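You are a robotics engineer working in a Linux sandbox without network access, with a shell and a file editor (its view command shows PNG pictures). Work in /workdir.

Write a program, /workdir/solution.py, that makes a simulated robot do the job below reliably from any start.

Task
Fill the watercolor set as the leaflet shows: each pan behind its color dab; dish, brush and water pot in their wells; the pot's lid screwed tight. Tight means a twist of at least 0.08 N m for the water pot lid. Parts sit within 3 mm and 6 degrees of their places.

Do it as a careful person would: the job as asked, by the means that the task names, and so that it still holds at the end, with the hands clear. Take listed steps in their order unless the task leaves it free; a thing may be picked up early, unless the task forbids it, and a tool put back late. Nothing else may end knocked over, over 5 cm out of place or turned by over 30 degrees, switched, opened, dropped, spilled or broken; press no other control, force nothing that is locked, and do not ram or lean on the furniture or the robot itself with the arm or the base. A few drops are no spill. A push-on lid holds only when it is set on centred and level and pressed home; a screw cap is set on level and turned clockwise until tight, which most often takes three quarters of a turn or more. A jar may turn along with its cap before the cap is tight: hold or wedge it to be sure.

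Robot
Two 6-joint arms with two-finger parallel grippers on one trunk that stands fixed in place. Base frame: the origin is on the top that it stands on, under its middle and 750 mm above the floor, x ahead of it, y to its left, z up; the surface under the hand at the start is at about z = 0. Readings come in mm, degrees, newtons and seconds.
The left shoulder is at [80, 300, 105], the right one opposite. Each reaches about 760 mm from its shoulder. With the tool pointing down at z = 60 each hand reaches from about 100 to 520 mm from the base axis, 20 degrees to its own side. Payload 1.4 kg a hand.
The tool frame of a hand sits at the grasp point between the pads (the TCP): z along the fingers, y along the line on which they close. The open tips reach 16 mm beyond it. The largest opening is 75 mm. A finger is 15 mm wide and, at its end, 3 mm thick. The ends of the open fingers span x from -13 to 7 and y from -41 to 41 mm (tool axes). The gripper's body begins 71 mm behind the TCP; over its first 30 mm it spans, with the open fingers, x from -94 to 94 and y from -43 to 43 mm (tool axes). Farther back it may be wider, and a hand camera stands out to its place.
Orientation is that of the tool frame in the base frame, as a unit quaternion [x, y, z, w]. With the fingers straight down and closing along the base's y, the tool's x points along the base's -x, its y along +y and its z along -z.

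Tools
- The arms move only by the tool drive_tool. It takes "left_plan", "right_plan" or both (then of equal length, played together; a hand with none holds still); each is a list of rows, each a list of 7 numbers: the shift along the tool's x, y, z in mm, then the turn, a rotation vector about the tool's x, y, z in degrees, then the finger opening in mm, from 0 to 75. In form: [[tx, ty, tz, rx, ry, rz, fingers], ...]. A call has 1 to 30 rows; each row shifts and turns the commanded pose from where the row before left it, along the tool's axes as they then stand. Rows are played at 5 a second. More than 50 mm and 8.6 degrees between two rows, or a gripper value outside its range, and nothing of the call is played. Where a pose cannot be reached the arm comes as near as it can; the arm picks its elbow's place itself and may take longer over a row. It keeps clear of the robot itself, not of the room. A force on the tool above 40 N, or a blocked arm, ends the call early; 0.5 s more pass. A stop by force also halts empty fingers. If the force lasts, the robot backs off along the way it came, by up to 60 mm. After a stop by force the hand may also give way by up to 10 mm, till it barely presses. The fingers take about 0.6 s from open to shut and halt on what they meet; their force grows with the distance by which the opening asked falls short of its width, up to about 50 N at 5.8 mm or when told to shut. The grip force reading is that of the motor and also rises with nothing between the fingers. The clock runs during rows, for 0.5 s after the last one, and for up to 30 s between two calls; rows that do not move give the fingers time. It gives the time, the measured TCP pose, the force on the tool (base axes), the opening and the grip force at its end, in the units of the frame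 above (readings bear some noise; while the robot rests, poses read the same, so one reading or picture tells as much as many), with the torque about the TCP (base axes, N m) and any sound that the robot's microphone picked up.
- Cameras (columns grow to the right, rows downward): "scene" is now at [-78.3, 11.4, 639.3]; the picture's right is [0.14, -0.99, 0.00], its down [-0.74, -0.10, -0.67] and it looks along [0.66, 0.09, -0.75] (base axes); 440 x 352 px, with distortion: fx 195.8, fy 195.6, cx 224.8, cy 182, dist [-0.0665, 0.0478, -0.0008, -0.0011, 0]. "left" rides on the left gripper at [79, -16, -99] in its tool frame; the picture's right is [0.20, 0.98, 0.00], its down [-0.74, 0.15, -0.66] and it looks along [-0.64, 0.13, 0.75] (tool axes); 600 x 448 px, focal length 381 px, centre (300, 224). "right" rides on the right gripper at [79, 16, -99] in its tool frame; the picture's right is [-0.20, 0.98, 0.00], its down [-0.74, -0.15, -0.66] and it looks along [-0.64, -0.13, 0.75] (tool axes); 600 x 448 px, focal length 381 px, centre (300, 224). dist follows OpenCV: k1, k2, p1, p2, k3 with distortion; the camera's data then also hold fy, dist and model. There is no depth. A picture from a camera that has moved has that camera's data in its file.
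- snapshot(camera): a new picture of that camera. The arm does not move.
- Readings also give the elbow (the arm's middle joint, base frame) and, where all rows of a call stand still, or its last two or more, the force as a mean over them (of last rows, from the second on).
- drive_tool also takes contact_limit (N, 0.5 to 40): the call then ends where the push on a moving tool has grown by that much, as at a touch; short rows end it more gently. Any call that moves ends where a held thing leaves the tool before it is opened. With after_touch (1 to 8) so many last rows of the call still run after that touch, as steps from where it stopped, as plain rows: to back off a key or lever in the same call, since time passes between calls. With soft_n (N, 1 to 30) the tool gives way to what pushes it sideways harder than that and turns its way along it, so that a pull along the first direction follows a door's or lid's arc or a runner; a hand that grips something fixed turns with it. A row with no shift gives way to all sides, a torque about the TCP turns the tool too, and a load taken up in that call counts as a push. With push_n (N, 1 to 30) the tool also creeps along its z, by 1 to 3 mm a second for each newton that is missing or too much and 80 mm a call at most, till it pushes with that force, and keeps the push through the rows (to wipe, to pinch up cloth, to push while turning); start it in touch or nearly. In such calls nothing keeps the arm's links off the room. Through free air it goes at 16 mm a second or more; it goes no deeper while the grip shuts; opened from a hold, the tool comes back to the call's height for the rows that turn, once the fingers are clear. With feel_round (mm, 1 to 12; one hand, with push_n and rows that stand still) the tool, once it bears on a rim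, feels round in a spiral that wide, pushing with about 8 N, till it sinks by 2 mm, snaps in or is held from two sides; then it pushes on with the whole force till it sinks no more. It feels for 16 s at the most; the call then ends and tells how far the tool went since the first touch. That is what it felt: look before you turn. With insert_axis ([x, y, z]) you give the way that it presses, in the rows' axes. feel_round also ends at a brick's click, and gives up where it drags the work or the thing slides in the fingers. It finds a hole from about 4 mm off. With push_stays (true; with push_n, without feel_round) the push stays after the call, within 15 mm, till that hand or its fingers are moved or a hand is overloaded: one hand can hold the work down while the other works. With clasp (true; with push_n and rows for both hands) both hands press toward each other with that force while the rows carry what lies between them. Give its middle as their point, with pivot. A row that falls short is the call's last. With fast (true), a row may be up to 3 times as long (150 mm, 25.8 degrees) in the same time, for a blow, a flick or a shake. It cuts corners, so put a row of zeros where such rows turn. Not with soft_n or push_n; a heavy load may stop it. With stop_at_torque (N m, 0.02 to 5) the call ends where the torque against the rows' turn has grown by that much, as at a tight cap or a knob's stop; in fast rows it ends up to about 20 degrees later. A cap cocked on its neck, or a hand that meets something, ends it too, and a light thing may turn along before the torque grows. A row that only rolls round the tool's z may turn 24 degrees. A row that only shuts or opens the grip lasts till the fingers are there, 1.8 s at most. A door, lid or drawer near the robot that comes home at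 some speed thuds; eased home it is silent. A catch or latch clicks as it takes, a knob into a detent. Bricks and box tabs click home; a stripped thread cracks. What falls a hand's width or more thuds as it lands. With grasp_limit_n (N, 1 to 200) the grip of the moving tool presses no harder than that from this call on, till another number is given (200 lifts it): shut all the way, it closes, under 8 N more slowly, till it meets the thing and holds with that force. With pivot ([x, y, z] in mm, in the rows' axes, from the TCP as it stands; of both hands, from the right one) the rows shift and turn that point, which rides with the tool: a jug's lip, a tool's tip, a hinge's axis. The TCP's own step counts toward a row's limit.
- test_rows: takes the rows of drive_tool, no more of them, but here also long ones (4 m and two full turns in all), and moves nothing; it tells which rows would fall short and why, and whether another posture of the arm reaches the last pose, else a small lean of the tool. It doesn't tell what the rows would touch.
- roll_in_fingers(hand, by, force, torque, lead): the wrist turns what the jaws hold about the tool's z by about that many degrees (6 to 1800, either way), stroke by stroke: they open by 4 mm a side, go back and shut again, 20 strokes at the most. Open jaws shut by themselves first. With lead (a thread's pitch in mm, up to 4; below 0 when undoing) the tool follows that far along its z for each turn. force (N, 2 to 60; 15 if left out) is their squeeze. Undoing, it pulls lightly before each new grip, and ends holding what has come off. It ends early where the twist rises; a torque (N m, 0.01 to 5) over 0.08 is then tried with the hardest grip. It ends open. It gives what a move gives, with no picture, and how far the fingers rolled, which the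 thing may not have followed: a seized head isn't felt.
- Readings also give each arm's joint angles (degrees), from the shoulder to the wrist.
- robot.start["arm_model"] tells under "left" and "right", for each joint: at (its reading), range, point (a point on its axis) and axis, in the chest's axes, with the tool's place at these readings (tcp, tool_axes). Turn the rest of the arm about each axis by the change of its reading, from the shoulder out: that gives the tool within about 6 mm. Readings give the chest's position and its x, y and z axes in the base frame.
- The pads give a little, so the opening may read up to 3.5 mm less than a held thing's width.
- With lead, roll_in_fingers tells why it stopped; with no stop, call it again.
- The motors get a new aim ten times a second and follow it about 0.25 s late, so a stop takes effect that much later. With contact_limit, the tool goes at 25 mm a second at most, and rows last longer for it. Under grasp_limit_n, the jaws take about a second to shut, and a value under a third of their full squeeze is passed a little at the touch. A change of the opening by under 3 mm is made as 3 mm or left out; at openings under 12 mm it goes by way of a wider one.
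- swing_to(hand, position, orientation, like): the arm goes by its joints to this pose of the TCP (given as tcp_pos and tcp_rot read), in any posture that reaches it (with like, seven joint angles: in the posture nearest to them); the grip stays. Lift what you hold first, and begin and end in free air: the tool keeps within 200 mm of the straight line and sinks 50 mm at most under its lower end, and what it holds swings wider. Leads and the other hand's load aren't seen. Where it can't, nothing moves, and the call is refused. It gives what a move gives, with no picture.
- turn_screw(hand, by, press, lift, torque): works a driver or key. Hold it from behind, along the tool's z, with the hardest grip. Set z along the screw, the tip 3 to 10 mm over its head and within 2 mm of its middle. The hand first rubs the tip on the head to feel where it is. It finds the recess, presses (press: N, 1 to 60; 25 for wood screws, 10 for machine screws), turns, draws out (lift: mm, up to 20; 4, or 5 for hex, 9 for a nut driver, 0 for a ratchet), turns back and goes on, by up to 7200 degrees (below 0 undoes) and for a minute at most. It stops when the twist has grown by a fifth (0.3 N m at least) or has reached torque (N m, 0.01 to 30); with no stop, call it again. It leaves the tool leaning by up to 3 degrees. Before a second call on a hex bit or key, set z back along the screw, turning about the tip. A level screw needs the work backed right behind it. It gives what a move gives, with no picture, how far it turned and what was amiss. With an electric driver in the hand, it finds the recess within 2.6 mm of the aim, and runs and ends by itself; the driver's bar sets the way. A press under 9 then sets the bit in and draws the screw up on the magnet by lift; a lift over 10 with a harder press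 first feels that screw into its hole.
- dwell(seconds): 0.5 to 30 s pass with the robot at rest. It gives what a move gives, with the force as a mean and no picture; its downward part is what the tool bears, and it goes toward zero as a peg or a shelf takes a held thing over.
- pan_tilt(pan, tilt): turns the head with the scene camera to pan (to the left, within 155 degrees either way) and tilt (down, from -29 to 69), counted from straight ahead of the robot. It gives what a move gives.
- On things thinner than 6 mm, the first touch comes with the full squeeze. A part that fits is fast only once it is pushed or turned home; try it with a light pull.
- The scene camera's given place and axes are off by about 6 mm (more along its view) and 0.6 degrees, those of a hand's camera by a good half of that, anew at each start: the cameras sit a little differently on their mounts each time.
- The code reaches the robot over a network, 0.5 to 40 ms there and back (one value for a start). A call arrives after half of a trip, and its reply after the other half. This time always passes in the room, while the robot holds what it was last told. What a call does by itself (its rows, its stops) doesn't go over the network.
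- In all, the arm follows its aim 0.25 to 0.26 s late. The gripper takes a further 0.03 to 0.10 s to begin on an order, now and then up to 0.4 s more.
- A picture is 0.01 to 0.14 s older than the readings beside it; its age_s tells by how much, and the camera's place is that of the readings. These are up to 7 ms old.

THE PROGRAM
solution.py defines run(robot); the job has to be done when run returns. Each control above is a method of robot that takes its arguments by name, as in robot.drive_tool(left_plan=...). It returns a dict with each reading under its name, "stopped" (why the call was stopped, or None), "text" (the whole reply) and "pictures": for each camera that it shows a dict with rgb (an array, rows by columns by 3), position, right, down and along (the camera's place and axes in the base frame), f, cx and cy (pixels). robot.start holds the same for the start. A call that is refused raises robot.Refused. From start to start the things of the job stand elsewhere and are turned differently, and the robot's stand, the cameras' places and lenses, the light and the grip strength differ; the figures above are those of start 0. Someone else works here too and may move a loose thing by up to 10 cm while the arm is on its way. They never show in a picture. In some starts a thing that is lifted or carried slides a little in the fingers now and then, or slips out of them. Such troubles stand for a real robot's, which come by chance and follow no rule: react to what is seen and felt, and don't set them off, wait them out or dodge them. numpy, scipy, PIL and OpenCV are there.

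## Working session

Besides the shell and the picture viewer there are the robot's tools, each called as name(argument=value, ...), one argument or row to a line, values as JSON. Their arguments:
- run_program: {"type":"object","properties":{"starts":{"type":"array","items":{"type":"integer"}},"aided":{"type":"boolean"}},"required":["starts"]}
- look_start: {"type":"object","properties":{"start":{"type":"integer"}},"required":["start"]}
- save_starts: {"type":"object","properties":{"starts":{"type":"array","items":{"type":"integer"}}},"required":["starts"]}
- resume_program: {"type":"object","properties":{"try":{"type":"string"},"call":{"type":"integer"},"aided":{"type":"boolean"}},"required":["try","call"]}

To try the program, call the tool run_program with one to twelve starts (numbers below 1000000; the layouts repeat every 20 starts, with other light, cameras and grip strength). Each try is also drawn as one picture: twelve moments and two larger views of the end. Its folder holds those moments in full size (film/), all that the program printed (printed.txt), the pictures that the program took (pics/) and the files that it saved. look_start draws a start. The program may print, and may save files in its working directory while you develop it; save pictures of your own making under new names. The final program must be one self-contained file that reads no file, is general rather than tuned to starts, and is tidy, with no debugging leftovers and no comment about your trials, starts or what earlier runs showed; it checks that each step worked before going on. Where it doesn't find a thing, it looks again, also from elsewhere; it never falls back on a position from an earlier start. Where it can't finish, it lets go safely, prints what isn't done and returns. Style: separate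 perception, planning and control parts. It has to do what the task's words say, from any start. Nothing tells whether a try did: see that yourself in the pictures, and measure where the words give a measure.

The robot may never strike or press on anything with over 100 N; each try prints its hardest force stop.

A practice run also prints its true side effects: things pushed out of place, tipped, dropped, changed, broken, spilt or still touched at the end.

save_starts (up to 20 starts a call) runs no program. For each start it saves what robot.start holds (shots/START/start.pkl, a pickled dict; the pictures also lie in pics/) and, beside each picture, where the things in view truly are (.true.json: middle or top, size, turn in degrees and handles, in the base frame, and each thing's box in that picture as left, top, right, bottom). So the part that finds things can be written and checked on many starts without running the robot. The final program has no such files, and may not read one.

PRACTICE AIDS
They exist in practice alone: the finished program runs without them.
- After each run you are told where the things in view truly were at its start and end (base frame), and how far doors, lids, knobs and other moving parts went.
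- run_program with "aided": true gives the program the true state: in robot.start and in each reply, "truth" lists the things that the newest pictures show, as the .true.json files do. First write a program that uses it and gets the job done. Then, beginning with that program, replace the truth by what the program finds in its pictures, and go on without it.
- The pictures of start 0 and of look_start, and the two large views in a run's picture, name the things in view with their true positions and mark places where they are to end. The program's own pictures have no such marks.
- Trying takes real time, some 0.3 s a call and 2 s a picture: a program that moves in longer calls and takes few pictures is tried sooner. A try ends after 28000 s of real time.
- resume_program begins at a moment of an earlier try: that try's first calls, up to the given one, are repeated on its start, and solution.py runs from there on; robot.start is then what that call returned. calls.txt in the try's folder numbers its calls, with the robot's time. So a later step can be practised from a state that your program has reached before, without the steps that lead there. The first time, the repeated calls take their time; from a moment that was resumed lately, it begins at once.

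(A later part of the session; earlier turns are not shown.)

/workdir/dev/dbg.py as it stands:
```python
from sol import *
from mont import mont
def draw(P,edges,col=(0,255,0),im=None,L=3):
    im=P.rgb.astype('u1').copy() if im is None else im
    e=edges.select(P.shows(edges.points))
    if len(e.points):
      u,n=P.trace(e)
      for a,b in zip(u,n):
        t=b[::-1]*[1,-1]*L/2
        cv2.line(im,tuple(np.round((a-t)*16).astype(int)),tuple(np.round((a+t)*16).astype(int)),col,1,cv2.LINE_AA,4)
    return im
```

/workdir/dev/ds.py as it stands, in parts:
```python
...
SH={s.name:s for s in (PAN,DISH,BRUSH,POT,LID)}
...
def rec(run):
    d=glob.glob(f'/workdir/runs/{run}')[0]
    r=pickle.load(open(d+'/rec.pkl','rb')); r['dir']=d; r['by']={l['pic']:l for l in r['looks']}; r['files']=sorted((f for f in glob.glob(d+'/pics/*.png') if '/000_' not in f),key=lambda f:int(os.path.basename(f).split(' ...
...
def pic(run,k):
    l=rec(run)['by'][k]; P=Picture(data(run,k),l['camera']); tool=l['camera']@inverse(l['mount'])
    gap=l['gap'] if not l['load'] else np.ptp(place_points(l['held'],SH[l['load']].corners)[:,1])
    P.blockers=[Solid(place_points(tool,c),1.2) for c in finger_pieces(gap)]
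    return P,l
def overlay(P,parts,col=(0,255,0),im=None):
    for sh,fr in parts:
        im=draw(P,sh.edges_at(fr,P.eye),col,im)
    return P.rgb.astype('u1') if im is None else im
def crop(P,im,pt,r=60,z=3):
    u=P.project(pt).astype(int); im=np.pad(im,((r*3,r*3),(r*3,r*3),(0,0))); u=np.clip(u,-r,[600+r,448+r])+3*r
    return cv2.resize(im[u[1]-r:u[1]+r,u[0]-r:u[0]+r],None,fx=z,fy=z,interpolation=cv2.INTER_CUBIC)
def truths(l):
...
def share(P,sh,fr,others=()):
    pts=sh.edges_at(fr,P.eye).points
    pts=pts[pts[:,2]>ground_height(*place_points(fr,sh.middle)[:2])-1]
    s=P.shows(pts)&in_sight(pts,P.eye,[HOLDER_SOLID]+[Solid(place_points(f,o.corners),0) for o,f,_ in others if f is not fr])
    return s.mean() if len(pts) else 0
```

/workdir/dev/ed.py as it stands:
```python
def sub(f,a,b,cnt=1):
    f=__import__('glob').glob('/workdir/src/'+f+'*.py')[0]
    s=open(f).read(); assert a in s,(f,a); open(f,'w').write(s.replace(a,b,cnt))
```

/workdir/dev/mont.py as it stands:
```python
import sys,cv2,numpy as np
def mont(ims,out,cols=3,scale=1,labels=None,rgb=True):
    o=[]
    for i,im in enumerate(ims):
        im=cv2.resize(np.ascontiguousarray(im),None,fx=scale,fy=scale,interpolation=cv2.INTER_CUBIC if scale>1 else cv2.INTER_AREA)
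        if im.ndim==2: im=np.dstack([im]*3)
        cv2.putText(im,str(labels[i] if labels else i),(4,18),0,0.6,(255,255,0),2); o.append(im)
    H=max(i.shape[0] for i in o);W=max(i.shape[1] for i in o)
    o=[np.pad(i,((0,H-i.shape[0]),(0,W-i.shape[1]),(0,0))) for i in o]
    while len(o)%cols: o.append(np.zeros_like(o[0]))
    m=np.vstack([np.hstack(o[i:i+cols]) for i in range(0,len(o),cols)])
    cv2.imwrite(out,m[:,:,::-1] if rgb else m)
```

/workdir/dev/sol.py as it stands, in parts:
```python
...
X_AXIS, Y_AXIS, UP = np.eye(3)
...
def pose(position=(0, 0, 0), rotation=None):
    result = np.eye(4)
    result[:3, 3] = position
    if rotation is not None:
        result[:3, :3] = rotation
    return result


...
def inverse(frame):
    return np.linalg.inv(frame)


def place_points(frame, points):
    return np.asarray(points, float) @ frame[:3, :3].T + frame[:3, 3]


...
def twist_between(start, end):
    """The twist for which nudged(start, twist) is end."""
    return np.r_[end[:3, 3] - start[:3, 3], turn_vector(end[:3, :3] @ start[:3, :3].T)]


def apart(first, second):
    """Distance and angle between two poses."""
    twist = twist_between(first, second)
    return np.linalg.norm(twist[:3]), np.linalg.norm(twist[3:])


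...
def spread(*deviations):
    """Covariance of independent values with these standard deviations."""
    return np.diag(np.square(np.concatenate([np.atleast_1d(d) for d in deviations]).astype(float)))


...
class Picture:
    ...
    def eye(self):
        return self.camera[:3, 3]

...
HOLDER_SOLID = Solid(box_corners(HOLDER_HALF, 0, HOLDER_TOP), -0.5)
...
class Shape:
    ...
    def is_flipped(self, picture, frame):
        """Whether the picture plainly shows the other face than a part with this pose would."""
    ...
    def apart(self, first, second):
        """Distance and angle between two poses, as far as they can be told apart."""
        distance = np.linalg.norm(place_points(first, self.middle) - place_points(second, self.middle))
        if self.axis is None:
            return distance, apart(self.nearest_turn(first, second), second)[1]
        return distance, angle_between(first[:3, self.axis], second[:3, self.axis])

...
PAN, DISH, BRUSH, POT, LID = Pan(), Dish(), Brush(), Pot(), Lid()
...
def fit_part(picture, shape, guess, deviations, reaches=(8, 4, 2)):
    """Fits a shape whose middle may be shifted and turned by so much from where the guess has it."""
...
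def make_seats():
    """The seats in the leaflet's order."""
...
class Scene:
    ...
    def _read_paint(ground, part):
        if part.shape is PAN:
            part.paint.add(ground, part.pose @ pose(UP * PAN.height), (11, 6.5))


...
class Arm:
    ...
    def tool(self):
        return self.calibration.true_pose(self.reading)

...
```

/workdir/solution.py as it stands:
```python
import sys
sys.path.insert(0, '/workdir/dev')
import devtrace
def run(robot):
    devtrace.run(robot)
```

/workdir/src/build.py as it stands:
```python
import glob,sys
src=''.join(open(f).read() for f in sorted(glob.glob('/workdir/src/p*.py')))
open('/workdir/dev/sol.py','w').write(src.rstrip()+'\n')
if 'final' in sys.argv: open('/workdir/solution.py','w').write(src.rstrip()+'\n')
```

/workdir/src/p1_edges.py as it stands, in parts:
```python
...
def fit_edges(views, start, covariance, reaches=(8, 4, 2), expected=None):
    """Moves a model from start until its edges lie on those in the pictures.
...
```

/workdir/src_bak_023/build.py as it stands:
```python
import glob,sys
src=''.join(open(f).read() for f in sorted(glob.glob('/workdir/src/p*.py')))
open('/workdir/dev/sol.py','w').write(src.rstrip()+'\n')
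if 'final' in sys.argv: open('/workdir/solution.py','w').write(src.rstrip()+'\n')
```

```bash
cd /workdir/dev; python3 - <<'E'
from ed import sub
sub('p5','''    range: float = np.inf  # from how far a picture has confirmed the pose
''','''    range: float = np.inf  # from how far a picture has confirmed the pose
    proven: bool = False   # whether more than one picture has shown the part
''')
sub('p5','''        self.parts.remove(part)
        self.lost.append(part.middle)
''','''        self.parts.remove(part)
        if part.proven:
            self.lost.append(part.middle)
''')
sub('p5','''        self._read_paint(ground, part)
        return True
''','''        self._read_paint(ground, part)
        part.proven = True
        return True
''')
sub('p6','all(axis=1), 1.0, 0.15)','all(axis=1), 1.0, 0.4)')
E
cd ..; python3 src/build.py; for s in 63 65; do awk '/NORMAL/{f=1} f' runs/026_start$s/log.txt | grep -E "FILL|PLAN|RECOVER|GONE|SHORT|STOP|new (lid|dish|water)|SCREW|new pan.* t(9|1[0-9][0-9])" | cut -c1-175; echo; done
```

```text
[250   483s] FILL pan 2 of the front row
[253   487s]      new lid [  83.7 -361.2   28.6] y-120 t90 ERR[-0.3 -0.2 -0.4] dy0.0 tt90 rinf
[253   487s]      new pan [ -17.9 -189.8   23. ] y85 t90 ERR[ 0.1  0.2 -0. ] dy-9.4 tt90 rinf
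[255   493s]      new dish [ -13.7 -299.9   19.6] y97 t180 ERR[-0.7  0.1 -0.4] dy0.0 tt180 rinf
[257   498s]      new water pot [  86.1 -303.2   32.6] y90 t180 ERR[-0.9 -0.2 -0.4] dy0.0 tt180 rinf
[264   510s]      new pan [-16.4 363.1  18.5] y90 t180 ERR[-0.4  0.1 -0.5] dy-0.8 tt180 rinf
[266   513s] PLAN pan 2 of the front row: right w32.0 pan [ -17.8 -189.9   23. ] y85 t90 ERR[ 0.2  0.1 -0. ] dy-9.2 tt90 tilt 20->50 rest [ -65. -240.   12.] cpu 1.1
[280   537s]    STOP drive_tool stopped in row 2 (right hand): the force on the tool changed by as much as was asked; the commanded pose now lies on the row's line, as far alo
[284   540s] PLAN pan 2 of the front row: left w22.0 pan [-16.4 363.   18.5] y90 t180 ERR[-0.4  0.  -0.5] dy-0.7 tt180 tilt 40->40 rest [ -11.5 -233.9   28. ] cpu 1.1
[310   586s] PLAN pan 2 of the front row: right w22.0 pan [ -70.4 -239.7   18.8] y-75 t180 ERR[-0.4  1.3 -0.2] dy-0.3 tt180 tilt 40->40 rest [ -61.5 -246.1   28. ] cpu 0.7
[331   628s]      GONE pan [ -65.  -190.6   18.6] y175 t0
[333   633s] PLAN pan 2 of the front row: right w22.0 pan [ -63.9 -241.8   28.1] y-83 t90 ERR[0.1 0.2 0.1] dy-22.2 tt90 tilt 30->40 rest [ -65. -240.   12.] cpu 0.9
[335   641s]      GONE pan [ -10.9 -241.8   23.4] y-78 t92 ERR[ 1.1 -5.8 -4.6] dy44.5 tt90
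[346   658s]    STOP drive_tool stopped in row 2 (right hand): the force on the tool changed by as much as was asked; the commanded pose now lies on the row's line, as far alo
[350   661s]      GONE pan [ -21.8 -204.2   19. ] y-4 t0 ERR[ 0.2 -0.2  0. ] dy0.6 tt0
[354   670s] PLAN pan 2 of the front row: left w32.0 pan [ -63.6 -245.5   19.1] y105 t0 ERR[-0.6  0.5  0.1] dy-0.3 tt0 tilt 0->0 rest None cpu 0.0
[375   726s] FILL pan 6 of the front row
[375   726s] PLAN pan 6 of the front row: left w22.0 pan [ -12.  -236.7   27.8] y10 t90 ERR[-0.  -0.7 -0.2] dy41.7 tt90 tilt 40->40 rest [ -65. -240.   12.] cpu 1.0
[378   741s] RECOVER the pan is not as it was seen before
[378   741s] PLAN pan 6 of the front row: right w22.0 pan [ -12.8 -237.5   27.5] y89 t90 ERR[-0.8 -1.5 -0.5] dy30.9 tt90 tilt 40->40 rest [ -65. -240.   12.] cpu 1.0
[398   778s] PLAN pan 6 of the front row: left w22.0 pan [ -65.2 -239.4   18.9] y-180 t0 ERR[-0.2 -0.4 -0.1] dy0.2 tt0 tilt 0->0 rest None cpu 0.0
[419   826s] FILL dish
[419   826s] PLAN dish: left w52.0 dish [ -11.1 -296.5   19.4] y98 t179 ERR[-0.1  0.5 -0.6] dy0.0 tt180 tilt 29->50 rest [ -65.  -292.5   38. ] cpu 0.3
[440   862s]      new dish [ -68.9 -264.1   19.5] y-0 t0 ERR[ 0.1 -0.1 -0.5] dy0.0 tt0 rinf
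[440   862s]      GONE dish [ -65. -300.   38.] y-90 t90
[442   866s] PLAN dish: left w52.0 dish [ -68.9 -264.1   19.5] y-1 t0 ERR[ 0.1 -0.1 -0.5] dy0.0 tt0 tilt 0->0 rest None cpu 0.0
[449   884s]    STOP drive_tool stopped in row 22 (left hand): the held thing left the tool; the commanded pose is now the measured one
[449   884s] RECOVER the dish has slipped out of the fingers
[452   888s]      new dish [ -57.1 -201.3   27.2] y179 t19 ERR[-0.1 -0.3  0.2] dy0.0 tt19 rinf
[454   890s] PLAN dish: left w52.0 dish [ -57.1 -201.3   27.1] y179 t19 ERR[-0.1 -0.3  0.1] dy0.0 tt19 tilt 19->0 rest None cpu 0.0
[473   933s] FILL water pot
[473   933s] PLAN water pot: right w36.0 water pot [  93.2 -307.5   28.1] y-21 t89 ERR[ 6.2 -4.5 -4.9] dy-21.5 tt180 tilt 39->40 rest [ -65. -300.   12.] cpu 0.2
[476   945s]      new water pot [  87.1 -296.9   34.7] y88 t88 ERR[0.1 6.1 1.7] dy-1.6 tt180 rinf
[476   945s]      GONE water pot [  93.2 -307.5   28.1] y-21 t89 ERR[ 6.2 -4.5 -4.9] dy-21.5 tt180
[476   945s] RECOVER the water pot is not as it was seen before
[478   949s] PLAN water pot: right w36.0 water pot [  86.5 -303.7   32.2] y-90 t180 ERR[-0.5 -0.7 -0.8] dy0.0 tt180 tilt 50->40 rest [ -20.3 -319.8   30. ] cpu 0.2
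[484   963s]    STOP drive_tool stopped in row 2 (right hand): the force on the tool changed by as much as was asked; the commanded pose now lies on the row's line, as far alo
[488   974s]    STOP drive_tool stopped in row 13 (right hand): the held thing left the tool; the commanded pose is now the measured one
[488   974s] RECOVER the water pot has slipped out of the fingers
[497   992s]      new water pot [ -12.5 -285.9   30.6] y-55 t90 ERR[0.5 0.1 0.6] dy-36.2 tt90 rinf
[499   995s] PLAN water pot: left w36.0 water pot [ -12.1 -286.5   29.6] y133 t90 ERR[ 0.9 -0.5 -0.4] dy-28.4 tt90 tilt 40->40 rest [ -65. -300.   12.] cpu 0.2
[521  1030s] PLAN water pot: right w36.0 water pot [ -61.  -297.9   32.9] y46 t0 ERR[ 0.   0.1 -0.1] dy-0.4 tt0 tilt 10->10 rest None cpu 0.0
[540  1078s]      new pan [  3.6 -11.4  37.8] y90 t94 ERR[ 8.6 21.6  6.8] dy-0.1 tt0 rinf
[542  1087s]      GONE pan [  3.6 -11.4  37.8] y90 t94 ERR[ 8.6 21.6  6.8] dy-0.1 tt0
[544  1096s] FILL lid
[544  1096s] PLAN lid: right w33.0 lid [  88.5 -362.7   28.3] y58 t90 ERR[-0.5  0.3 -0.7] dy0.0 tt90 tilt 33->40 rest [ -65. -300.   12.] cpu 0.6
[545  1102s]    SHORT ['ached as far as the arm can: row 11 (row 11: joint 4 at its end (1 is at the shoulder); short by 9.0 mm and 3.0 degrees)']
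[545  1102s] RECOVER the right arm cannot reach there
[545  1102s] PLAN lid: right w33.0 lid [  88.5 -362.7   28.3] y58 t90 ERR[-0.5  0.3 -0.7] dy0.0 tt90 tilt 0->0 rest [ -66.6 -294.2   28.5] cpu 0.6
[562  1127s] PLAN lid: right w33.0 lid [ -66.8 -298.6   32.1] y-170 t91 ERR[0.2 1.4 3.1] dy0.0 tt90 tilt 41->40 rest [ -65. -300.   12.] cpu 0.5
[565  1137s] RECOVER the lid is not as it was seen before
[567  1141s] PLAN lid: right w33.0 lid [ -66.4 -301.    29.6] y-165 t90 ERR[ 0.6 -1.   0.6] dy0.0 tt90 tilt 40->40 rest [ -65. -300.   12.] cpu 0.6
[569  1146s] RECOVER the lid is not as it was seen before
[569  1146s] PLAN lid: left w33.0 lid [ -66.8 -299.7   28. ] y-165 t90 ERR[ 0.2  0.3 -1. ] dy0.0 tt90 tilt 40->30 rest [ -65. -300.   12.] cpu 0.6
[593  1188s] PLAN lid: left w33.0 lid [ -62.5 -297.    18. ] y45 t0 ERR[ 0.5 -0.   0. ] dy0.0 tt0 tilt 0->0 rest None cpu 0.0
[595  1198s]    SHORT ['roached as far as the arm can: row 9 (row 9: joint 4 at its end (1 is at the shoulder); short by 3.0 mm and 8.0 degrees)']
[595  1198s] RECOVER the left arm cannot reach there
[595  1198s] PLAN lid: right w33.0 lid [ -62.5 -297.    18. ] y45 t0 ERR[ 0.5 -0.   0. ] dy0.0 tt0 tilt 0->0 rest [ -65. -240.   12.] cpu 0.1
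[612  1226s] PLAN lid: left w33.0 lid [ -65.5 -239.5   17.9] y-7 t0 ERR[ 0.5 -0.5 -0.1] dy0.0 tt0 tilt 0->0 rest None cpu 0.0
[636  1261s] FILL lid
[636  1261s] SCREW
[658  1324s]    STOP drive_tool stopped in row 6 (left hand): the torque grew by the amount asked; the commanded pose is now the measured one
[662  1331s]    STOP drive_tool stopped in row 4 (left hand): the torque grew by the amount asked; the commanded pose is now the measured one

[156   250s] FILL pan 1 of the front row
[158   252s]      new pan [ -7.7 283.3  19.1] y31 t180 ERR[-0.   0.3  0.1] dy-0.6 tt180 rinf
[158   252s]      new pan [-20.6 360.7  28. ] y28 t90 ERR[ 0.1 -0.3  0. ] dy27.9 tt90 rinf
[162   262s]      new water pot [ -15.4 -239.8   30.1] y-42 t91 ERR[-0.7  0.2  0.1] dy-41.5 tt90 rinf
[162   262s]      new dish [ -36.1 -378.7   19.8] y-5 t0 ERR[-0.4 -0.7 -0.2] dy0.0 tt0 rinf
[168   278s]      new lid [  35.  -360.5   17.9] y-3 t0 ERR[-0.3 -0.5 -0.1] dy0.0 tt0 rinf
[170   281s] PLAN pan 1 of the front row: left w22.0 pan [-20.8 360.6  28.2] y-28 t90 ERR[-0.1 -0.4  0.2] dy-28.2 tt90 tilt 40->40 rest [-65. 240.  12.] cpu 1.0
[191   313s] PLAN pan 1 of the front row: left w22.0 pan [-65.4 239.9  19. ] y135 t0 ERR[-0.7 -0.1  0. ] dy0.1 tt0 tilt 0->0 rest None cpu 0.0
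[209   343s] FILL pan 1 of the back row
[209   343s] PLAN pan 1 of the back row: left w32.0 pan [ -7.2 283.1  18.6] y31 t180 ERR[ 0.5  0.1 -0.4] dy-0.6 tt180 tilt 30->50 rest [-21.8 301.8  23. ] cpu 1.4
[228   374s] PLAN pan 1 of the back row: left w32.0 pan [-18.  301.2  23. ] y-103 t90 ERR[ 1.7 -1.8  0. ] dy-10.1 tt90 tilt 20->50 rest [-15. 300.  12.] cpu 1.3
[241   396s]    STOP drive_tool stopped in row 2 (left hand): the force on the tool changed by as much as was asked; the commanded pose now lies on the row's line, as far alon
[245   400s] PLAN pan 1 of the back row: left w22.0 pan [-14.8 300.   19.5] y-106 t0 ERR[ 5.9 -3.   0.5] dy-0.6 tt0 tilt 0->0 rest None cpu 0.0
[247   404s]      GONE pan [-14.8 300.   19.5] y-106 t0 ERR[ 5.9 -3.   0.5] dy-0.6 tt0
[247   404s] RECOVER the pan is not as it was seen before
[249   408s] PLAN pan 1 of the back row: left w22.0 pan [-20.5 303.3  19. ] y75 t0 ERR[ 0.2  0.3 -0. ] dy0.2 tt0 tilt 0->0 rest None cpu 0.0
[251   412s]      new lid [141.1 396.5  27.1] y-0 t42 rinf
[268   438s]      GONE lid [141.1 396.5  27.1] y-0 t42
[271   444s] FILL dish
[271   444s] PLAN dish: right w52.0 dish [ -36.  -378.4   19.6] y-12 t0 ERR[-0.3 -0.4 -0.4] dy0.0 tt0 tilt 0->0 rest None cpu 0.0
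[292   477s] FILL water pot
[292   477s] PLAN water pot: right w36.0 water pot [ -15.4 -239.9   30.3] y151 t90 ERR[-0.7  0.1  0.3] dy-27.1 tt90 tilt 40->40 rest [ -65. -300.   12.] cpu 0.3
[312   509s] PLAN water pot: right w36.0 water pot [ -64.8 -300.8   33.1] y-90 t0 ERR[-1.1  0.2  0.1] dy-0.2 tt0 tilt 10->10 rest None cpu 0.0
[334   560s]      GONE pan [39.5 -0.5 55.6] y32 t87
[337   571s] FILL lid
[337   571s] PLAN lid: right w33.0 lid [  34.1 -359.6   17.9] y-4 t0 ERR[-1.2  0.4 -0.1] dy0.0 tt0 tilt 0->0 rest [ -65. -240.   12.] cpu 0.1
[352   589s] PLAN lid: left w33.0 lid [ -65.7 -240.4   17.9] y5 t0 ERR[-0.  -0.4 -0.1] dy0.0 tt0 tilt 0->0 rest None cpu 0.0
[393   636s] SCREW
[410   694s]    STOP drive_tool stopped in row 10 (left hand): the torque grew by the amount asked; the commanded pose is now the measured one
[414   700s]    STOP drive_tool stopped in row 4 (left hand): the torque grew by the amount asked; the commanded pose is now the measured one
[418   703s] SCREW
[448   801s]    STOP drive_tool stopped in row 4 (left hand): the torque grew by the amount asked; the commanded pose is now the measured one
[453   809s]    STOP drive_tool stopped in row 4 (left hand): the torque grew by the amount asked; the commanded pose is now the measured one
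[457   812s] SCREW
[488   910s]    STOP drive_tool stopped in row 4 (left hand): the torque grew by the amount asked; the commanded pose is now the measured one
[492   917s]    STOP drive_tool stopped in row 4 (left hand): the torque grew by the amount asked; the commanded pose is now the measured one
[496   920s] SCREW
[528  1019s]    STOP drive_tool stopped in row 4 (left hand): the torque grew by the amount asked; the commanded pose is now the measured one
[532  1026s]    STOP drive_tool stopped in row 4 (left hand): the torque grew by the amount asked; the commanded pose is now the measured one
[536  1029s] SCREW
[567  1127s]    STOP drive_tool stopped in row 4 (left hand): the torque grew by the amount asked; the commanded pose is now the measured one
[571  1134s]    STOP drive_tool stopped in row 4 (left hand): the torque grew by the amount asked; the commanded pose is now the measured one
[575  1137s] SCREW
[606  1236s]    STOP drive_tool stopped in row 4 (left hand): the torque grew by the amount asked; the commanded pose is now the measured one
[611  1244s]    STOP drive_tool stopped in row 4 (left hand): the torque grew by the amount asked; the commanded pose is now the measured one
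[615  1247s] FILL lid
[615  1247s] SCREW
[645  1344s]    STOP drive_tool stopped in row 4 (left hand): the torque grew by the amount asked; the commanded pose is now the measured one
[649  1350s]    STOP drive_tool stopped in row 4 (left hand): the torque grew by the amount asked; the commanded pose is now the measured one
[653  1354s] SCREW
[686  1455s]    STOP drive_tool stopped in row 4 (left hand): the torque grew by the amount asked; the commanded pose is now the measured one
[691  1462s]    STOP drive_tool stopped in row 4 (left hand): the torque grew by the amount asked; the commanded pose is now the measured one
[695  1465s] SCREW
[728  1566s]    STOP drive_tool stopped in row 4 (left hand): the torque grew by the amount asked; the commanded pose is now the measured one
[732  1573s]    STOP drive_tool stopped in row 4 (left hand): the torque grew by the amount asked; the commanded pose is now the measured one
[736  1576s] SCREW
[768  1675s]    STOP drive_tool stopped in row 4 (left hand): the torque grew by the amount asked; the commanded pose is now the measured one
[772  1682s]    STOP drive_tool stopped in row 4 (left hand): the torque grew by the amount asked; the commanded pose is now the measured one
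[776  1685s] SCREW
[803  1774s]    STOP drive_tool stopped in row 30 (left hand): the torque grew by the amount asked; the commanded pose is now the measured one
[807  1783s]    STOP drive_tool stopped in row 4 (left hand): the torque grew by the amount asked; the commanded pose is now the measured one
[811  1786s] SCREW
[842  1885s]    STOP drive_tool stopped in row 4 (left hand): the torque grew by the amount asked; the commanded pose is now the measured one
[847  1893s]    STOP drive_tool stopped in row 4 (left hand): the torque grew by the amount asked; the commanded pose is now the measured one
[851  1896s] SCREW
[883  1996s]    STOP drive_tool stopped in row 4 (left hand): the torque grew by the amount asked; the commanded pose is now the measured one
[887  2003s]    STOP drive_tool stopped in row 4 (left hand): the torque grew by the amount asked; the commanded pose is now the measured one
```

```bash
cd /workdir/dev; awk '/SCREW/{f=1} f' ../runs/026_start65/log.txt | grep -E "look| lid| water" | cut -c1-160 | head -24; python3 - <<'E'
from ds import *
r=rec('026_start65'); ls=[l for l in r['looks'] if 390<l['n']<530]
ims=[];labs=[]
for l in ls[:8]:
    P,_=pic('026_start65',l['pic']); goal=make_seats()[-1].goal
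    parts=[(SH[n],fr) for n,fr,*_ in l['after'] if n=='lid']
    im=overlay(P,[(LID,goal)],(0,255,0)); im=overlay(P,parts,(255,0,0),im)
    ims.append(crop(P,im,goal[:3,3]+UP*6,70,3)); labs.append(str(l['pic']))
    f=fit_part(P,LID,goal,LID.play,(6,3,2)); print(l['pic'],f.support,f.weakest,f.count,twist_between(goal,f.pose),LID.is_flipped(P,f.pose),[np.array(x['centre'])-l['origin'] for x in l['truth'] if 'lid' in x['name']])
mont(ims,'../v/a.png',4,1,labs)
E
```

```text
[395   641s] look left pic96 at [ 37.6 -99.4  93.8] sup 0.91 n 261 corr [-0.9 -1.1 -0.3  0.1 -0.  -0.1] cpu 1.3 parts 16
[418   703s] look left pic97 at [ 36.2 -98.4 106.8] sup 0.91 n 268 corr [-0.1  0.3 -0.1  0.  -0.1  0.1] cpu 1.1 parts 16
[418   703s]      upd lid [ 38.4 -97.3  54.4] y-1 t2 ERR[ 0.1  0.7 -2.6] dy0.0 tt0 r169
[420   706s] look left pic98 at [ 35.5 -98.4  93.4] sup 0.90 n 262 corr [-0.6 -0.5 -0.1  0.1  0.  -0. ] cpu 1.1 parts 16
[457   812s] look left pic99 at [ 37.4 -98.  107.2] sup 0.91 n 272 corr [ 0.   0.3 -0.2  0.  -0.1  0.1] cpu 1.1 parts 16
[457   812s]      upd lid [ 38.5 -97.5  54.5] y-0 t1 ERR[ 0.2  0.5 -2.5] dy0.0 tt0 r169
[459   814s] look left pic100 at [ 36.8 -98.1  93.9] sup 0.91 n 259 corr [ 0.1 -0.   0.   0.1  0.  -0.1] cpu 1.2 parts 16
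[496   920s] look left pic101 at [ 37.2 -98.5 106.5] sup 0.91 n 268 corr [ 0.3  0.5 -0.2  0.1 -0.   0.2] cpu 1.0 parts 16
[496   920s]      upd lid [ 38.5 -97.3  54.1] y-0 t3 ERR[ 0.2  0.7 -2.9] dy0.0 tt0 r168
[498   923s] look left pic102 at [ 35.9 -98.7  94. ] sup 0.91 n 262 corr [-0.4 -0.5 -0.1  0.1  0.   0. ] cpu 1.1 parts 16
[498   923s]      upd lid [ 38.1 -98.1  57. ] y0 t0 ERR[-0.2 -0.1  0. ] dy0.0 tt0 r161
[536  1029s] look left pic103 at [ 37.5 -98.1 106.3] sup 0.91 n 264 corr [-0.1 -0.  -0.2  0.  -0.1  0.1] cpu 1.2 parts 16
[536  1029s]      upd lid [ 38.5 -97.4  54.2] y1 t2 ERR[ 0.2  0.6 -2.8] dy0.0 tt0 r168
[538  1032s] look left pic104 at [ 36.4 -98.   92.7] sup 0.91 n 258 corr [-0.6 -0.9  0.1  0.1  0.  -0.1] cpu 1.2 parts 16
[575  1137s] look left pic105 at [ 36.3 -98.5 107. ] sup 0.91 n 265 corr [ 0.2  0.5  0.   0.1 -0.   0.2] cpu 1.1 parts 16
[575  1137s]      upd lid [ 38.4 -97.5  54.4] y1 t1 ERR[ 0.1  0.5 -2.6] dy0.0 tt0 r169
[577  1140s] look left pic106 at [ 36.  -98.5  94.1] sup 0.90 n 260 corr [-0.2 -0.3 -0.1  0.   0.  -0. ] cpu 1.3 parts 16
[615  1247s] look left pic107 at [ 36.9 -98.1 108.1] sup 0.91 n 273 corr [ 0.   0.  -0.   0.  -0.1  0.1] cpu 1.0 parts 16
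[615  1247s]      upd lid [ 38.6 -97.4  54.4] y-0 t1 ERR[ 0.3  0.6 -2.6] dy0.0 tt0 r170
[615  1247s] FILL lid
[617  1249s] look left pic108 at [ 35.8 -98.   93.2] sup 0.91 n 258 corr [-0.4 -0.3 -0.2  0.1  0.  -0.1] cpu 1.1 parts 16
[653  1354s] look left pic109 at [ 37.2 -98.8 107.3] sup 0.91 n 268 corr [-0.  -0.4 -0.1  0.   0.   0.1] cpu 1.0 parts 16
[653  1354s]      upd lid [ 38.3 -97.6  54.4] y-2 t1 ERR[ 0.   0.4 -2.6] dy0.0 tt0 r169
[655  1356s] look left pic110 at [ 38.  -99.   95.6] sup 0.90 n 262 corr [-0.3 -0.3  0.3  0.   0.  -0. ] cpu 1.0 parts 16
95 0.9293487278091767 0.8149689779070365 56 [-0.09 -0.45  2.42 -0.94 -0.04 -0.01] False [array([ 38.3, -98. ,  61. ])]
96 0.8173676860786513 0.6131837251795237 57 [ 0.4   1.23  2.02  1.11 -0.14 -0.  ] False [array([ 38.3, -98. ,  61. ])]
97 0.8674397812228332 0.7209691042097552 56 [ 0.31  0.77 -2.47  0.55 -0.59 -0.  ] False [array([ 38.3, -98. ,  57. ])]
98 0.8048375672048711 0.5084418370996395 57 [ 0.31  0.82 -2.27  0.24 -0.69  0.  ] False [array([ 38.3, -98. ,  57. ])]
99 0.8822285371296558 0.7042850573669143 56 [ 0.35  0.51 -2.29 -0.71 -0.65  0.03] False [array([ 38.3, -98. ,  57. ])]
100 0.8531386780942265 0.6509924107367501 57 [ 0.35  0.43 -1.93 -0.82 -0.7   0.01] False [array([ 38.3, -98. ,  57. ])]
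101 0.8566372228295285 0.6729769530539571 56 [ 0.4   0.89 -2.65  1.87 -0.13 -0.03] False [array([ 38.3, -98. ,  57. ])]
102 0.8583046912059603 0.7478838947337935 57 [ 0.35  0.52 -2.02 -0.85 -0.58 -0.01] False [array([ 38.3, -98. ,  57. ])]
```

View /workdir/v/a.png

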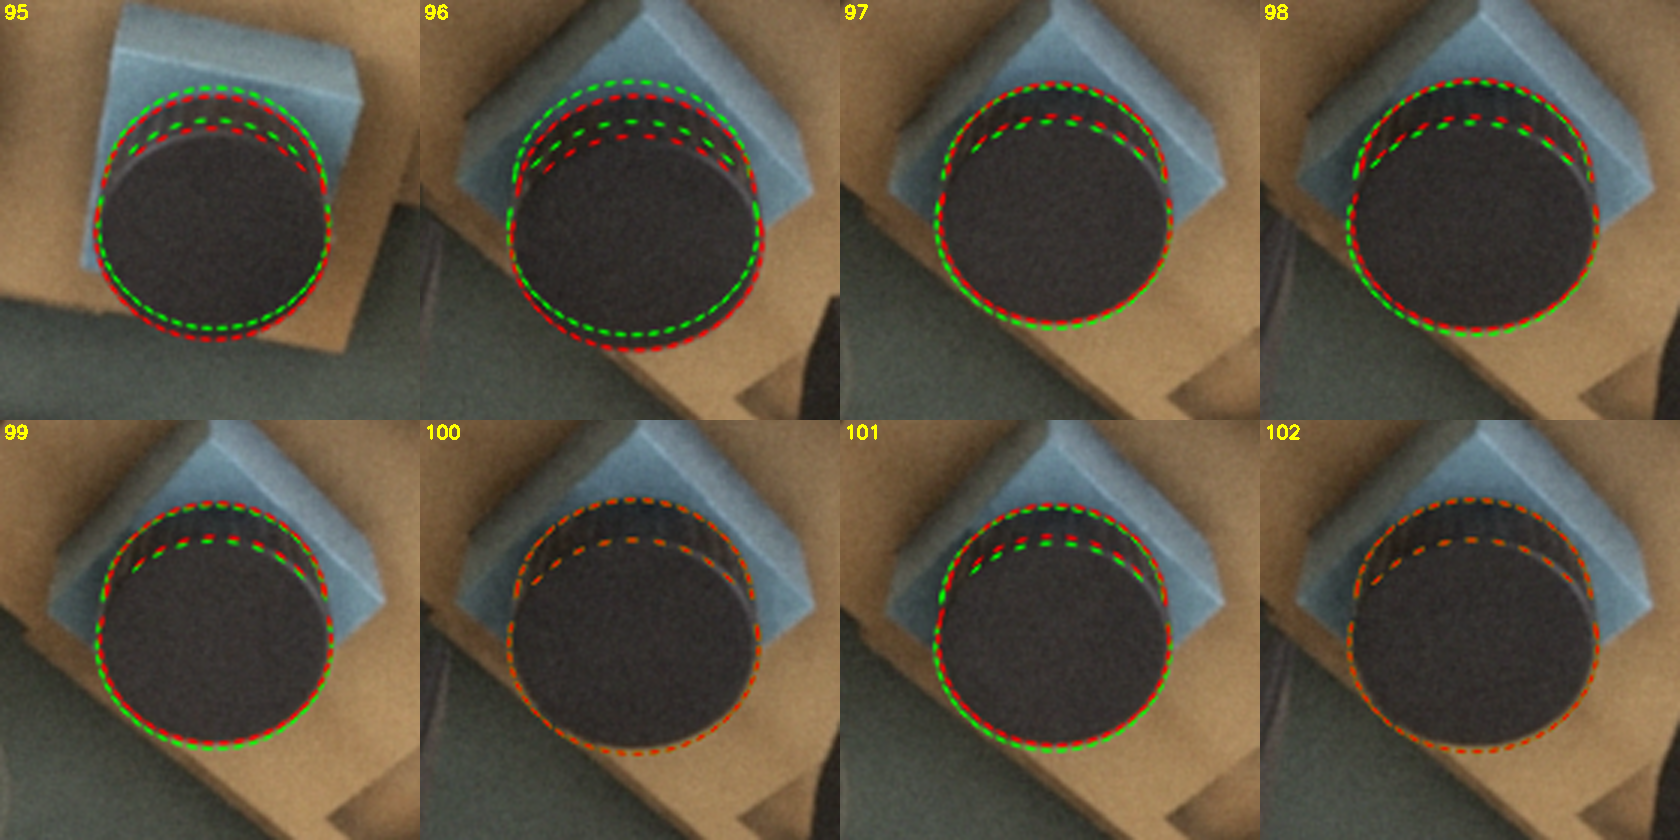

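```bash
cd /workdir/dev; python3 - <<'E'
from ed import sub
sub('p1','def fit_edges(views, start, covariance, reaches=(8, 4, 2), expected=None):','def fit_edges(views, start, covariance, reaches=(8, 4, 2), expected=None, swell=0.0):')
sub('p1','''    of the model's frame. covariance tells how far the pose may lie from expected (or start).
''','''    of the model's frame. covariance tells how far the pose may lie from expected (or start), and
    swell by how many pixels the camera's blur may shift all edges outward or inward.
''')
sub('p1','''            weighted = rates.T * trust / (1 + (misses / scale) ** 2) ** 2 / (0.7 * scale) ** 2
''','''            weights = trust / (1 + (misses / scale) ** 2) ** 2 / (0.7 * scale) ** 2
            weighted = (rates - weights @ rates * swell ** 2 / (1 + weights.sum() * swell ** 2)).T * weights
''')
sub('p4','guess @ pose(shape.middle), deviations, reaches)','guess @ pose(shape.middle), deviations, reaches, swell=SWELL)')
sub('p4','class Shape:','SWELL = 0.4\n\n\nclass Shape:')
E
cd ..; python3 src/build.py; cd dev; cat > t31.py <<'E'
# seated and held fits with and without swell
from ds import *
import sys,sol,collections
seats=make_seats(); res=collections.defaultdict(list); SW=(0,0.25,0.5)
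for run in sys.argv[2:]:
    r=rec(run); k=0
    for l in r['looks']:
        if not l['truth'] or l['origin'] is None: continue
        T=truths(l); k+=1
        if not (l['load'] in('lid','dish','water pot') or k%4==0 or any(s is LID and fr[2,3]>45 for s,fr,_ in T)): continue
        P,_=pic(run,l['pic']); tool=l['camera']@inverse(l['mount'])
        if l['load'] and l['load']!='brush':
            sh=SH[l['load']]; exp=tool@l['held0']; m=place_points(exp,sh.middle)
            t=[place_points(fr,sh.middle) for s,fr,_ in T if s is sh and np.linalg.norm(place_points(fr,sh.middle)-m)<8]
            if t:
                for sw in SW:
                    sol.SWELL=sw; axes=np.kron(np.eye(2),tool[:3,:3])
                    f=fit_part(P,sh,exp,axes@spread([3,0.8,3],[1.5,8,2])@axes.T,(16,12,8,4,2))
                    res['held',sh.name,sw].append(np.r_[(place_points(f.pose,sh.middle)-t[0])@tool[:3,:3],f.support,int(run.split('t')[-1])])
            continue
        P.blockers.append(HOLDER_SOLID)
        for s,fr,tilt in T:
            for seat in seats:
                if seat.shape is s and s is not BRUSH and np.linalg.norm(fr[:3,3]-seat.goal[:3,3])<1.3 and share(P,s,fr,T)>0.7 and np.linalg.norm(fr[:3,3]-P.eye)<260:
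                    for sw in SW:
                        sol.SWELL=sw; f=fit_part(P,s,seat.goal,s.play,(6,3,2)); d,a=s.apart(f.pose,seat.goal)
                        res['seat',s.name,sw].append(np.r_[d,a,f.pose[2,3]-seat.goal[2,3],f.support,int(run.split('t')[-1])])
    rec.cache_clear()
pickle.dump(dict(res),open(f'swell_{sys.argv[1]}.pkl','wb'))
E
cat > t31b.py <<'E'
import pickle,glob,numpy as np,collections
np.set_printoptions(precision=2,suppress=True,linewidth=200)
R=collections.defaultdict(list)
for f in glob.glob('swell_*.pkl'):
    for k,v in pickle.load(open(f,'rb')).items(): R[k]+=v
for k in sorted(R):
    v=np.array(R[k])
    if k[0]=='held': print(k,len(v),'mean',v[:,:3].mean(0),'sd',v[:,:3].std(0),'max',np.abs(v[:,:3]).max(0),'sup',np.percentile(v[:,3],[5,50]))
    else: print(k,len(v),'d',np.percentile(v[:,0],[50,90,99,100]),'a',np.percentile(v[:,1],[50,90,99,100]),'z',np.percentile(v[:,2],[1,50,99]),'sup',np.percentile(v[:,3],[1,10,50]),'fail',np.mean((v[:,0]>2.3)|(v[:,1]>4)|(v[:,3]<0.7)).round(3))
E
time (python3 t31.py a 026_start65 026_start61 024_start74 024_start119 024_start102 017_start40 017_start44 017_start46 017_start56 017_start57 & python3 t31.py b 026_start63 024_start118 024_start123 024_start139 017_start48 017_start49 017_start50 017_start51 017_start52 017_start58 017_start59; wait); python3 t31b.py
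```

```text
('held', 'dish', 0) 48 mean [-0.32 -0.14  0.06] sd [0.67 0.53 0.73] max [2.17 1.89 2.56] sup [0.61 0.77]
('held', 'dish', 0.25) 48 mean [-0.31 -0.15  0.06] sd [0.67 0.53 0.68] max [2.13 1.92 2.41] sup [0.61 0.77]
('held', 'dish', 0.5) 48 mean [-0.3  -0.15  0.05] sd [0.7  0.54 0.63] max [2.36 2.04 2.16] sup [0.6  0.77]
('held', 'lid', 0) 137 mean [-0.49  0.23  0.84] sd [0.57 0.41 0.67] max [3.03 1.84 3.44] sup [0.87 0.93]
('held', 'lid', 0.25) 137 mean [-0.52  0.23  0.88] sd [0.48 0.41 0.55] max [1.93 1.5  2.28] sup [0.87 0.93]
('held', 'lid', 0.5) 137 mean [-0.53  0.23  0.89] sd [0.48 0.4  0.57] max [1.99 1.36 2.25] sup [0.87 0.93]
('held', 'pan', 0) 161 mean [ 0.26 -0.03 -0.48] sd [0.59 0.45 0.68] max [3.15 2.47 3.72] sup [0.77 0.87]
('held', 'pan', 0.25) 161 mean [ 0.15 -0.01 -0.31] sd [0.49 0.45 0.53] max [2.37 2.56 1.87] sup [0.76 0.86]
('held', 'pan', 0.5) 161 mean [-0.09  0.03  0.03] sd [0.58 0.45 0.73] max [2.65 2.44 2.69] sup [0.69 0.82]
('held', 'water pot', 0) 52 mean [-0.33  0.08 -0.19] sd [0.74 0.54 0.54] max [2.84 1.79 2.59] sup [0.67 0.85]
('held', 'water pot', 0.25) 52 mean [-0.56  0.04  0.16] sd [0.69 0.58 0.49] max [2.53 1.79 1.97] sup [0.66 0.82]
('held', 'water pot', 0.5) 52 mean [-0.7   0.01  0.35] sd [0.65 0.61 0.53] max [2.42 1.79 1.43] sup [0.65 0.76]
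('seat', 'dish', 0) 48 d [0.67 1.03 1.46 1.56] a [0.32 1.07 2.06 2.73] z [-0.13  0.43  1.23] sup [0.7  0.84 0.92] fail 0.021
('seat', 'dish', 0.25) 48 d [0.63 0.92 1.23 1.29] a [0.35 1.07 2.08 2.73] z [-0.12  0.32  1.01] sup [0.7  0.84 0.92] fail 0.021
('seat', 'dish', 0.5) 48 d [0.55 0.87 1.01 1.04] a [0.42 1.06 2.08 2.7 ] z [-0.16  0.21  0.73] sup [0.69 0.83 0.91] fail 0.021
('seat', 'pan', 0) 640 d [0.5  0.96 1.41 2.29] a [0.69 1.37 2.25 4.1 ] z [-1.1  -0.07  0.96] sup [0.81 0.88 0.95] fail 0.002
('seat', 'pan', 0.25) 640 d [0.45 0.78 1.14 1.35] a [0.69 1.32 1.98 3.39] z [-0.95 -0.03  0.69] sup [0.79 0.87 0.94] fail 0.0
('seat', 'pan', 0.5) 640 d [0.48 0.87 1.47 1.81] a [0.69 1.31 2.   3.05] z [-1.28 -0.03  0.72] sup [0.79 0.85 0.94] fail 0.0
('seat', 'water pot', 0) 8 d [0.83 1.1  1.44 1.48] a [0.37 0.81 0.85 0.85] z [0.51 0.71 1.32] sup [0.88 0.89 0.92] fail 0.0
('seat', 'water pot', 0.25) 8 d [0.8  0.98 1.22 1.25] a [0.27 0.68 0.79 0.81] z [0.12 0.48 1.16] sup [0.89 0.9  0.91] fail 0.0
('seat', 'water pot', 0.5) 8 d [0.75 1.18 1.4  1.42] a [0.35 0.76 0.78 0.79] z [-0.21  0.36  1.29] sup [0.86 0.88 0.91] fail 0.0
real	0m26.189s
user	0m47.280s
sys	0m0.579s
```

```bash
cd /workdir/dev; sed -i 's/and share(P,s,fr,T)>0.7 and/and share(P,s,fr,[] if s is LID else T)>0.7 and/; s/SW=(0,0.25,0.5)/SW=(0,0.25,0.4)/; s/or k%4==0 or/or/; s/if not (l\[.load.\] in(.lid.,.dish.,.water pot.) or any/if l["load"] or not (any/' t31.py; (python3 t31.py a 026_start65 026_start61 024_start74 024_start119 024_start102 017_start40 017_start44 017_start46 017_start56 017_start57 & python3 t31.py b 026_start63 024_start118 024_start123 024_start139 017_start48 017_start49 017_start50 017_start51 017_start52 017_start58 017_start59; wait); python3 t31b.py | grep lid; python3 - <<'E'
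import pickle,glob,numpy as np
np.set_printoptions(precision=1,suppress=True,linewidth=200)
for f in glob.glob('swell_*.pkl'):
    R=pickle.load(open(f,'rb')); v=np.array(R['seat','lid',0.25]); w=np.array(R['seat','lid',0])
    for s in np.unique(v[:,-1]): print(int(s),w[v[:,-1]==s][:8,2],v[v[:,-1]==s][:8,2],v[v[:,-1]==s][:8,1])
E
```

```text
('seat', 'lid', 0) 71 d [1.79 2.59 2.78 2.8 ] a [0.89 1.75 3.34 3.38] z [-2.67 -1.73 -0.52] sup [0.82 0.85 0.89] fail 0.296
('seat', 'lid', 0.25) 71 d [1.33 1.66 1.81 1.86] a [0.83 1.61 2.96 3.32] z [-1.77 -1.29 -0.26] sup [0.78 0.81 0.87] fail 0.0
('seat', 'lid', 0.4) 71 d [0.99 1.23 1.3  1.34] a [0.86 1.74 2.8  3.25] z [-1.27 -0.97 -0.15] sup [0.75 0.78 0.85] fail 0.0
48 [-1.2 -1.5 -1.3] [-0.7 -1.1 -1. ] [1.1 0.5 0.8]
49 [-1.  -1.  -1.2] [-0.7 -0.8 -1. ] [1.6 0.1 0.8]
50 [-1.4 -1.9 -1.8] [-0.9 -1.4 -1.3] [2.5 1.  1. ]
51 [-1.3 -1.2] [-0.9 -0.8] [0.7 0.9]
52 [-1.2 -1.3] [-0.8 -1. ] [1.5 0.6]
58 [-0.9 -1.2] [-0.6 -1. ] [1.9 0.4]
59 [-1.6 -2. ] [-1.1 -1.5] [1.2 0.6]
63 [-0.3] [-0.2] [2.6]
118 [-1.7 -1.9] [-1.2 -1.4] [1.4 1. ]
123 [-1.4 -1.7 -1.7] [-1.  -1.3 -1.4] [2.  0.6 0.3]
139 [-1.9 -2.2 -1.8] [-1.4 -1.6 -1.3] [0.5 0.9 0.2]
40 [-1.5 -1.3] [-1.1 -1. ] [0.7 0.9]
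44 [-1.  -1.4 -1.7] [-0.7 -1.1 -1.3] [1.4 0.2 0.4]
46 [-0.6 -0.6 -0.9] [-0.3 -0.5 -0.6] [1.4 0.4 0.5]
56 [-0.6 -1.1] [-0.3 -0.8] [3.3 0.7]
57 [-0.7 -1.1] [-0.4 -0.9] [2.8 0.9]
61 [-1.6] [-1.1] [0.6]
65 [-2.5 -2.3 -2.3 -1.9 -2.6 -2.  -2.6 -2. ] [-1.6 -1.4 -1.4 -1.3 -1.7 -1.3 -1.6 -1.4] [0.6 0.8 1.6 1.2 2.2 1.3 0.7 1.5]
74 [-1.6 -1.6] [-1.1 -1.3] [1.2 0.7]
102 [-1.7 -1.9 -1.9] [-1.2 -1.4 -1.4] [0.7 1.1 1.5]
119 [-0.9 -1.4] [-0.6 -1.1] [1.  0.4]
```

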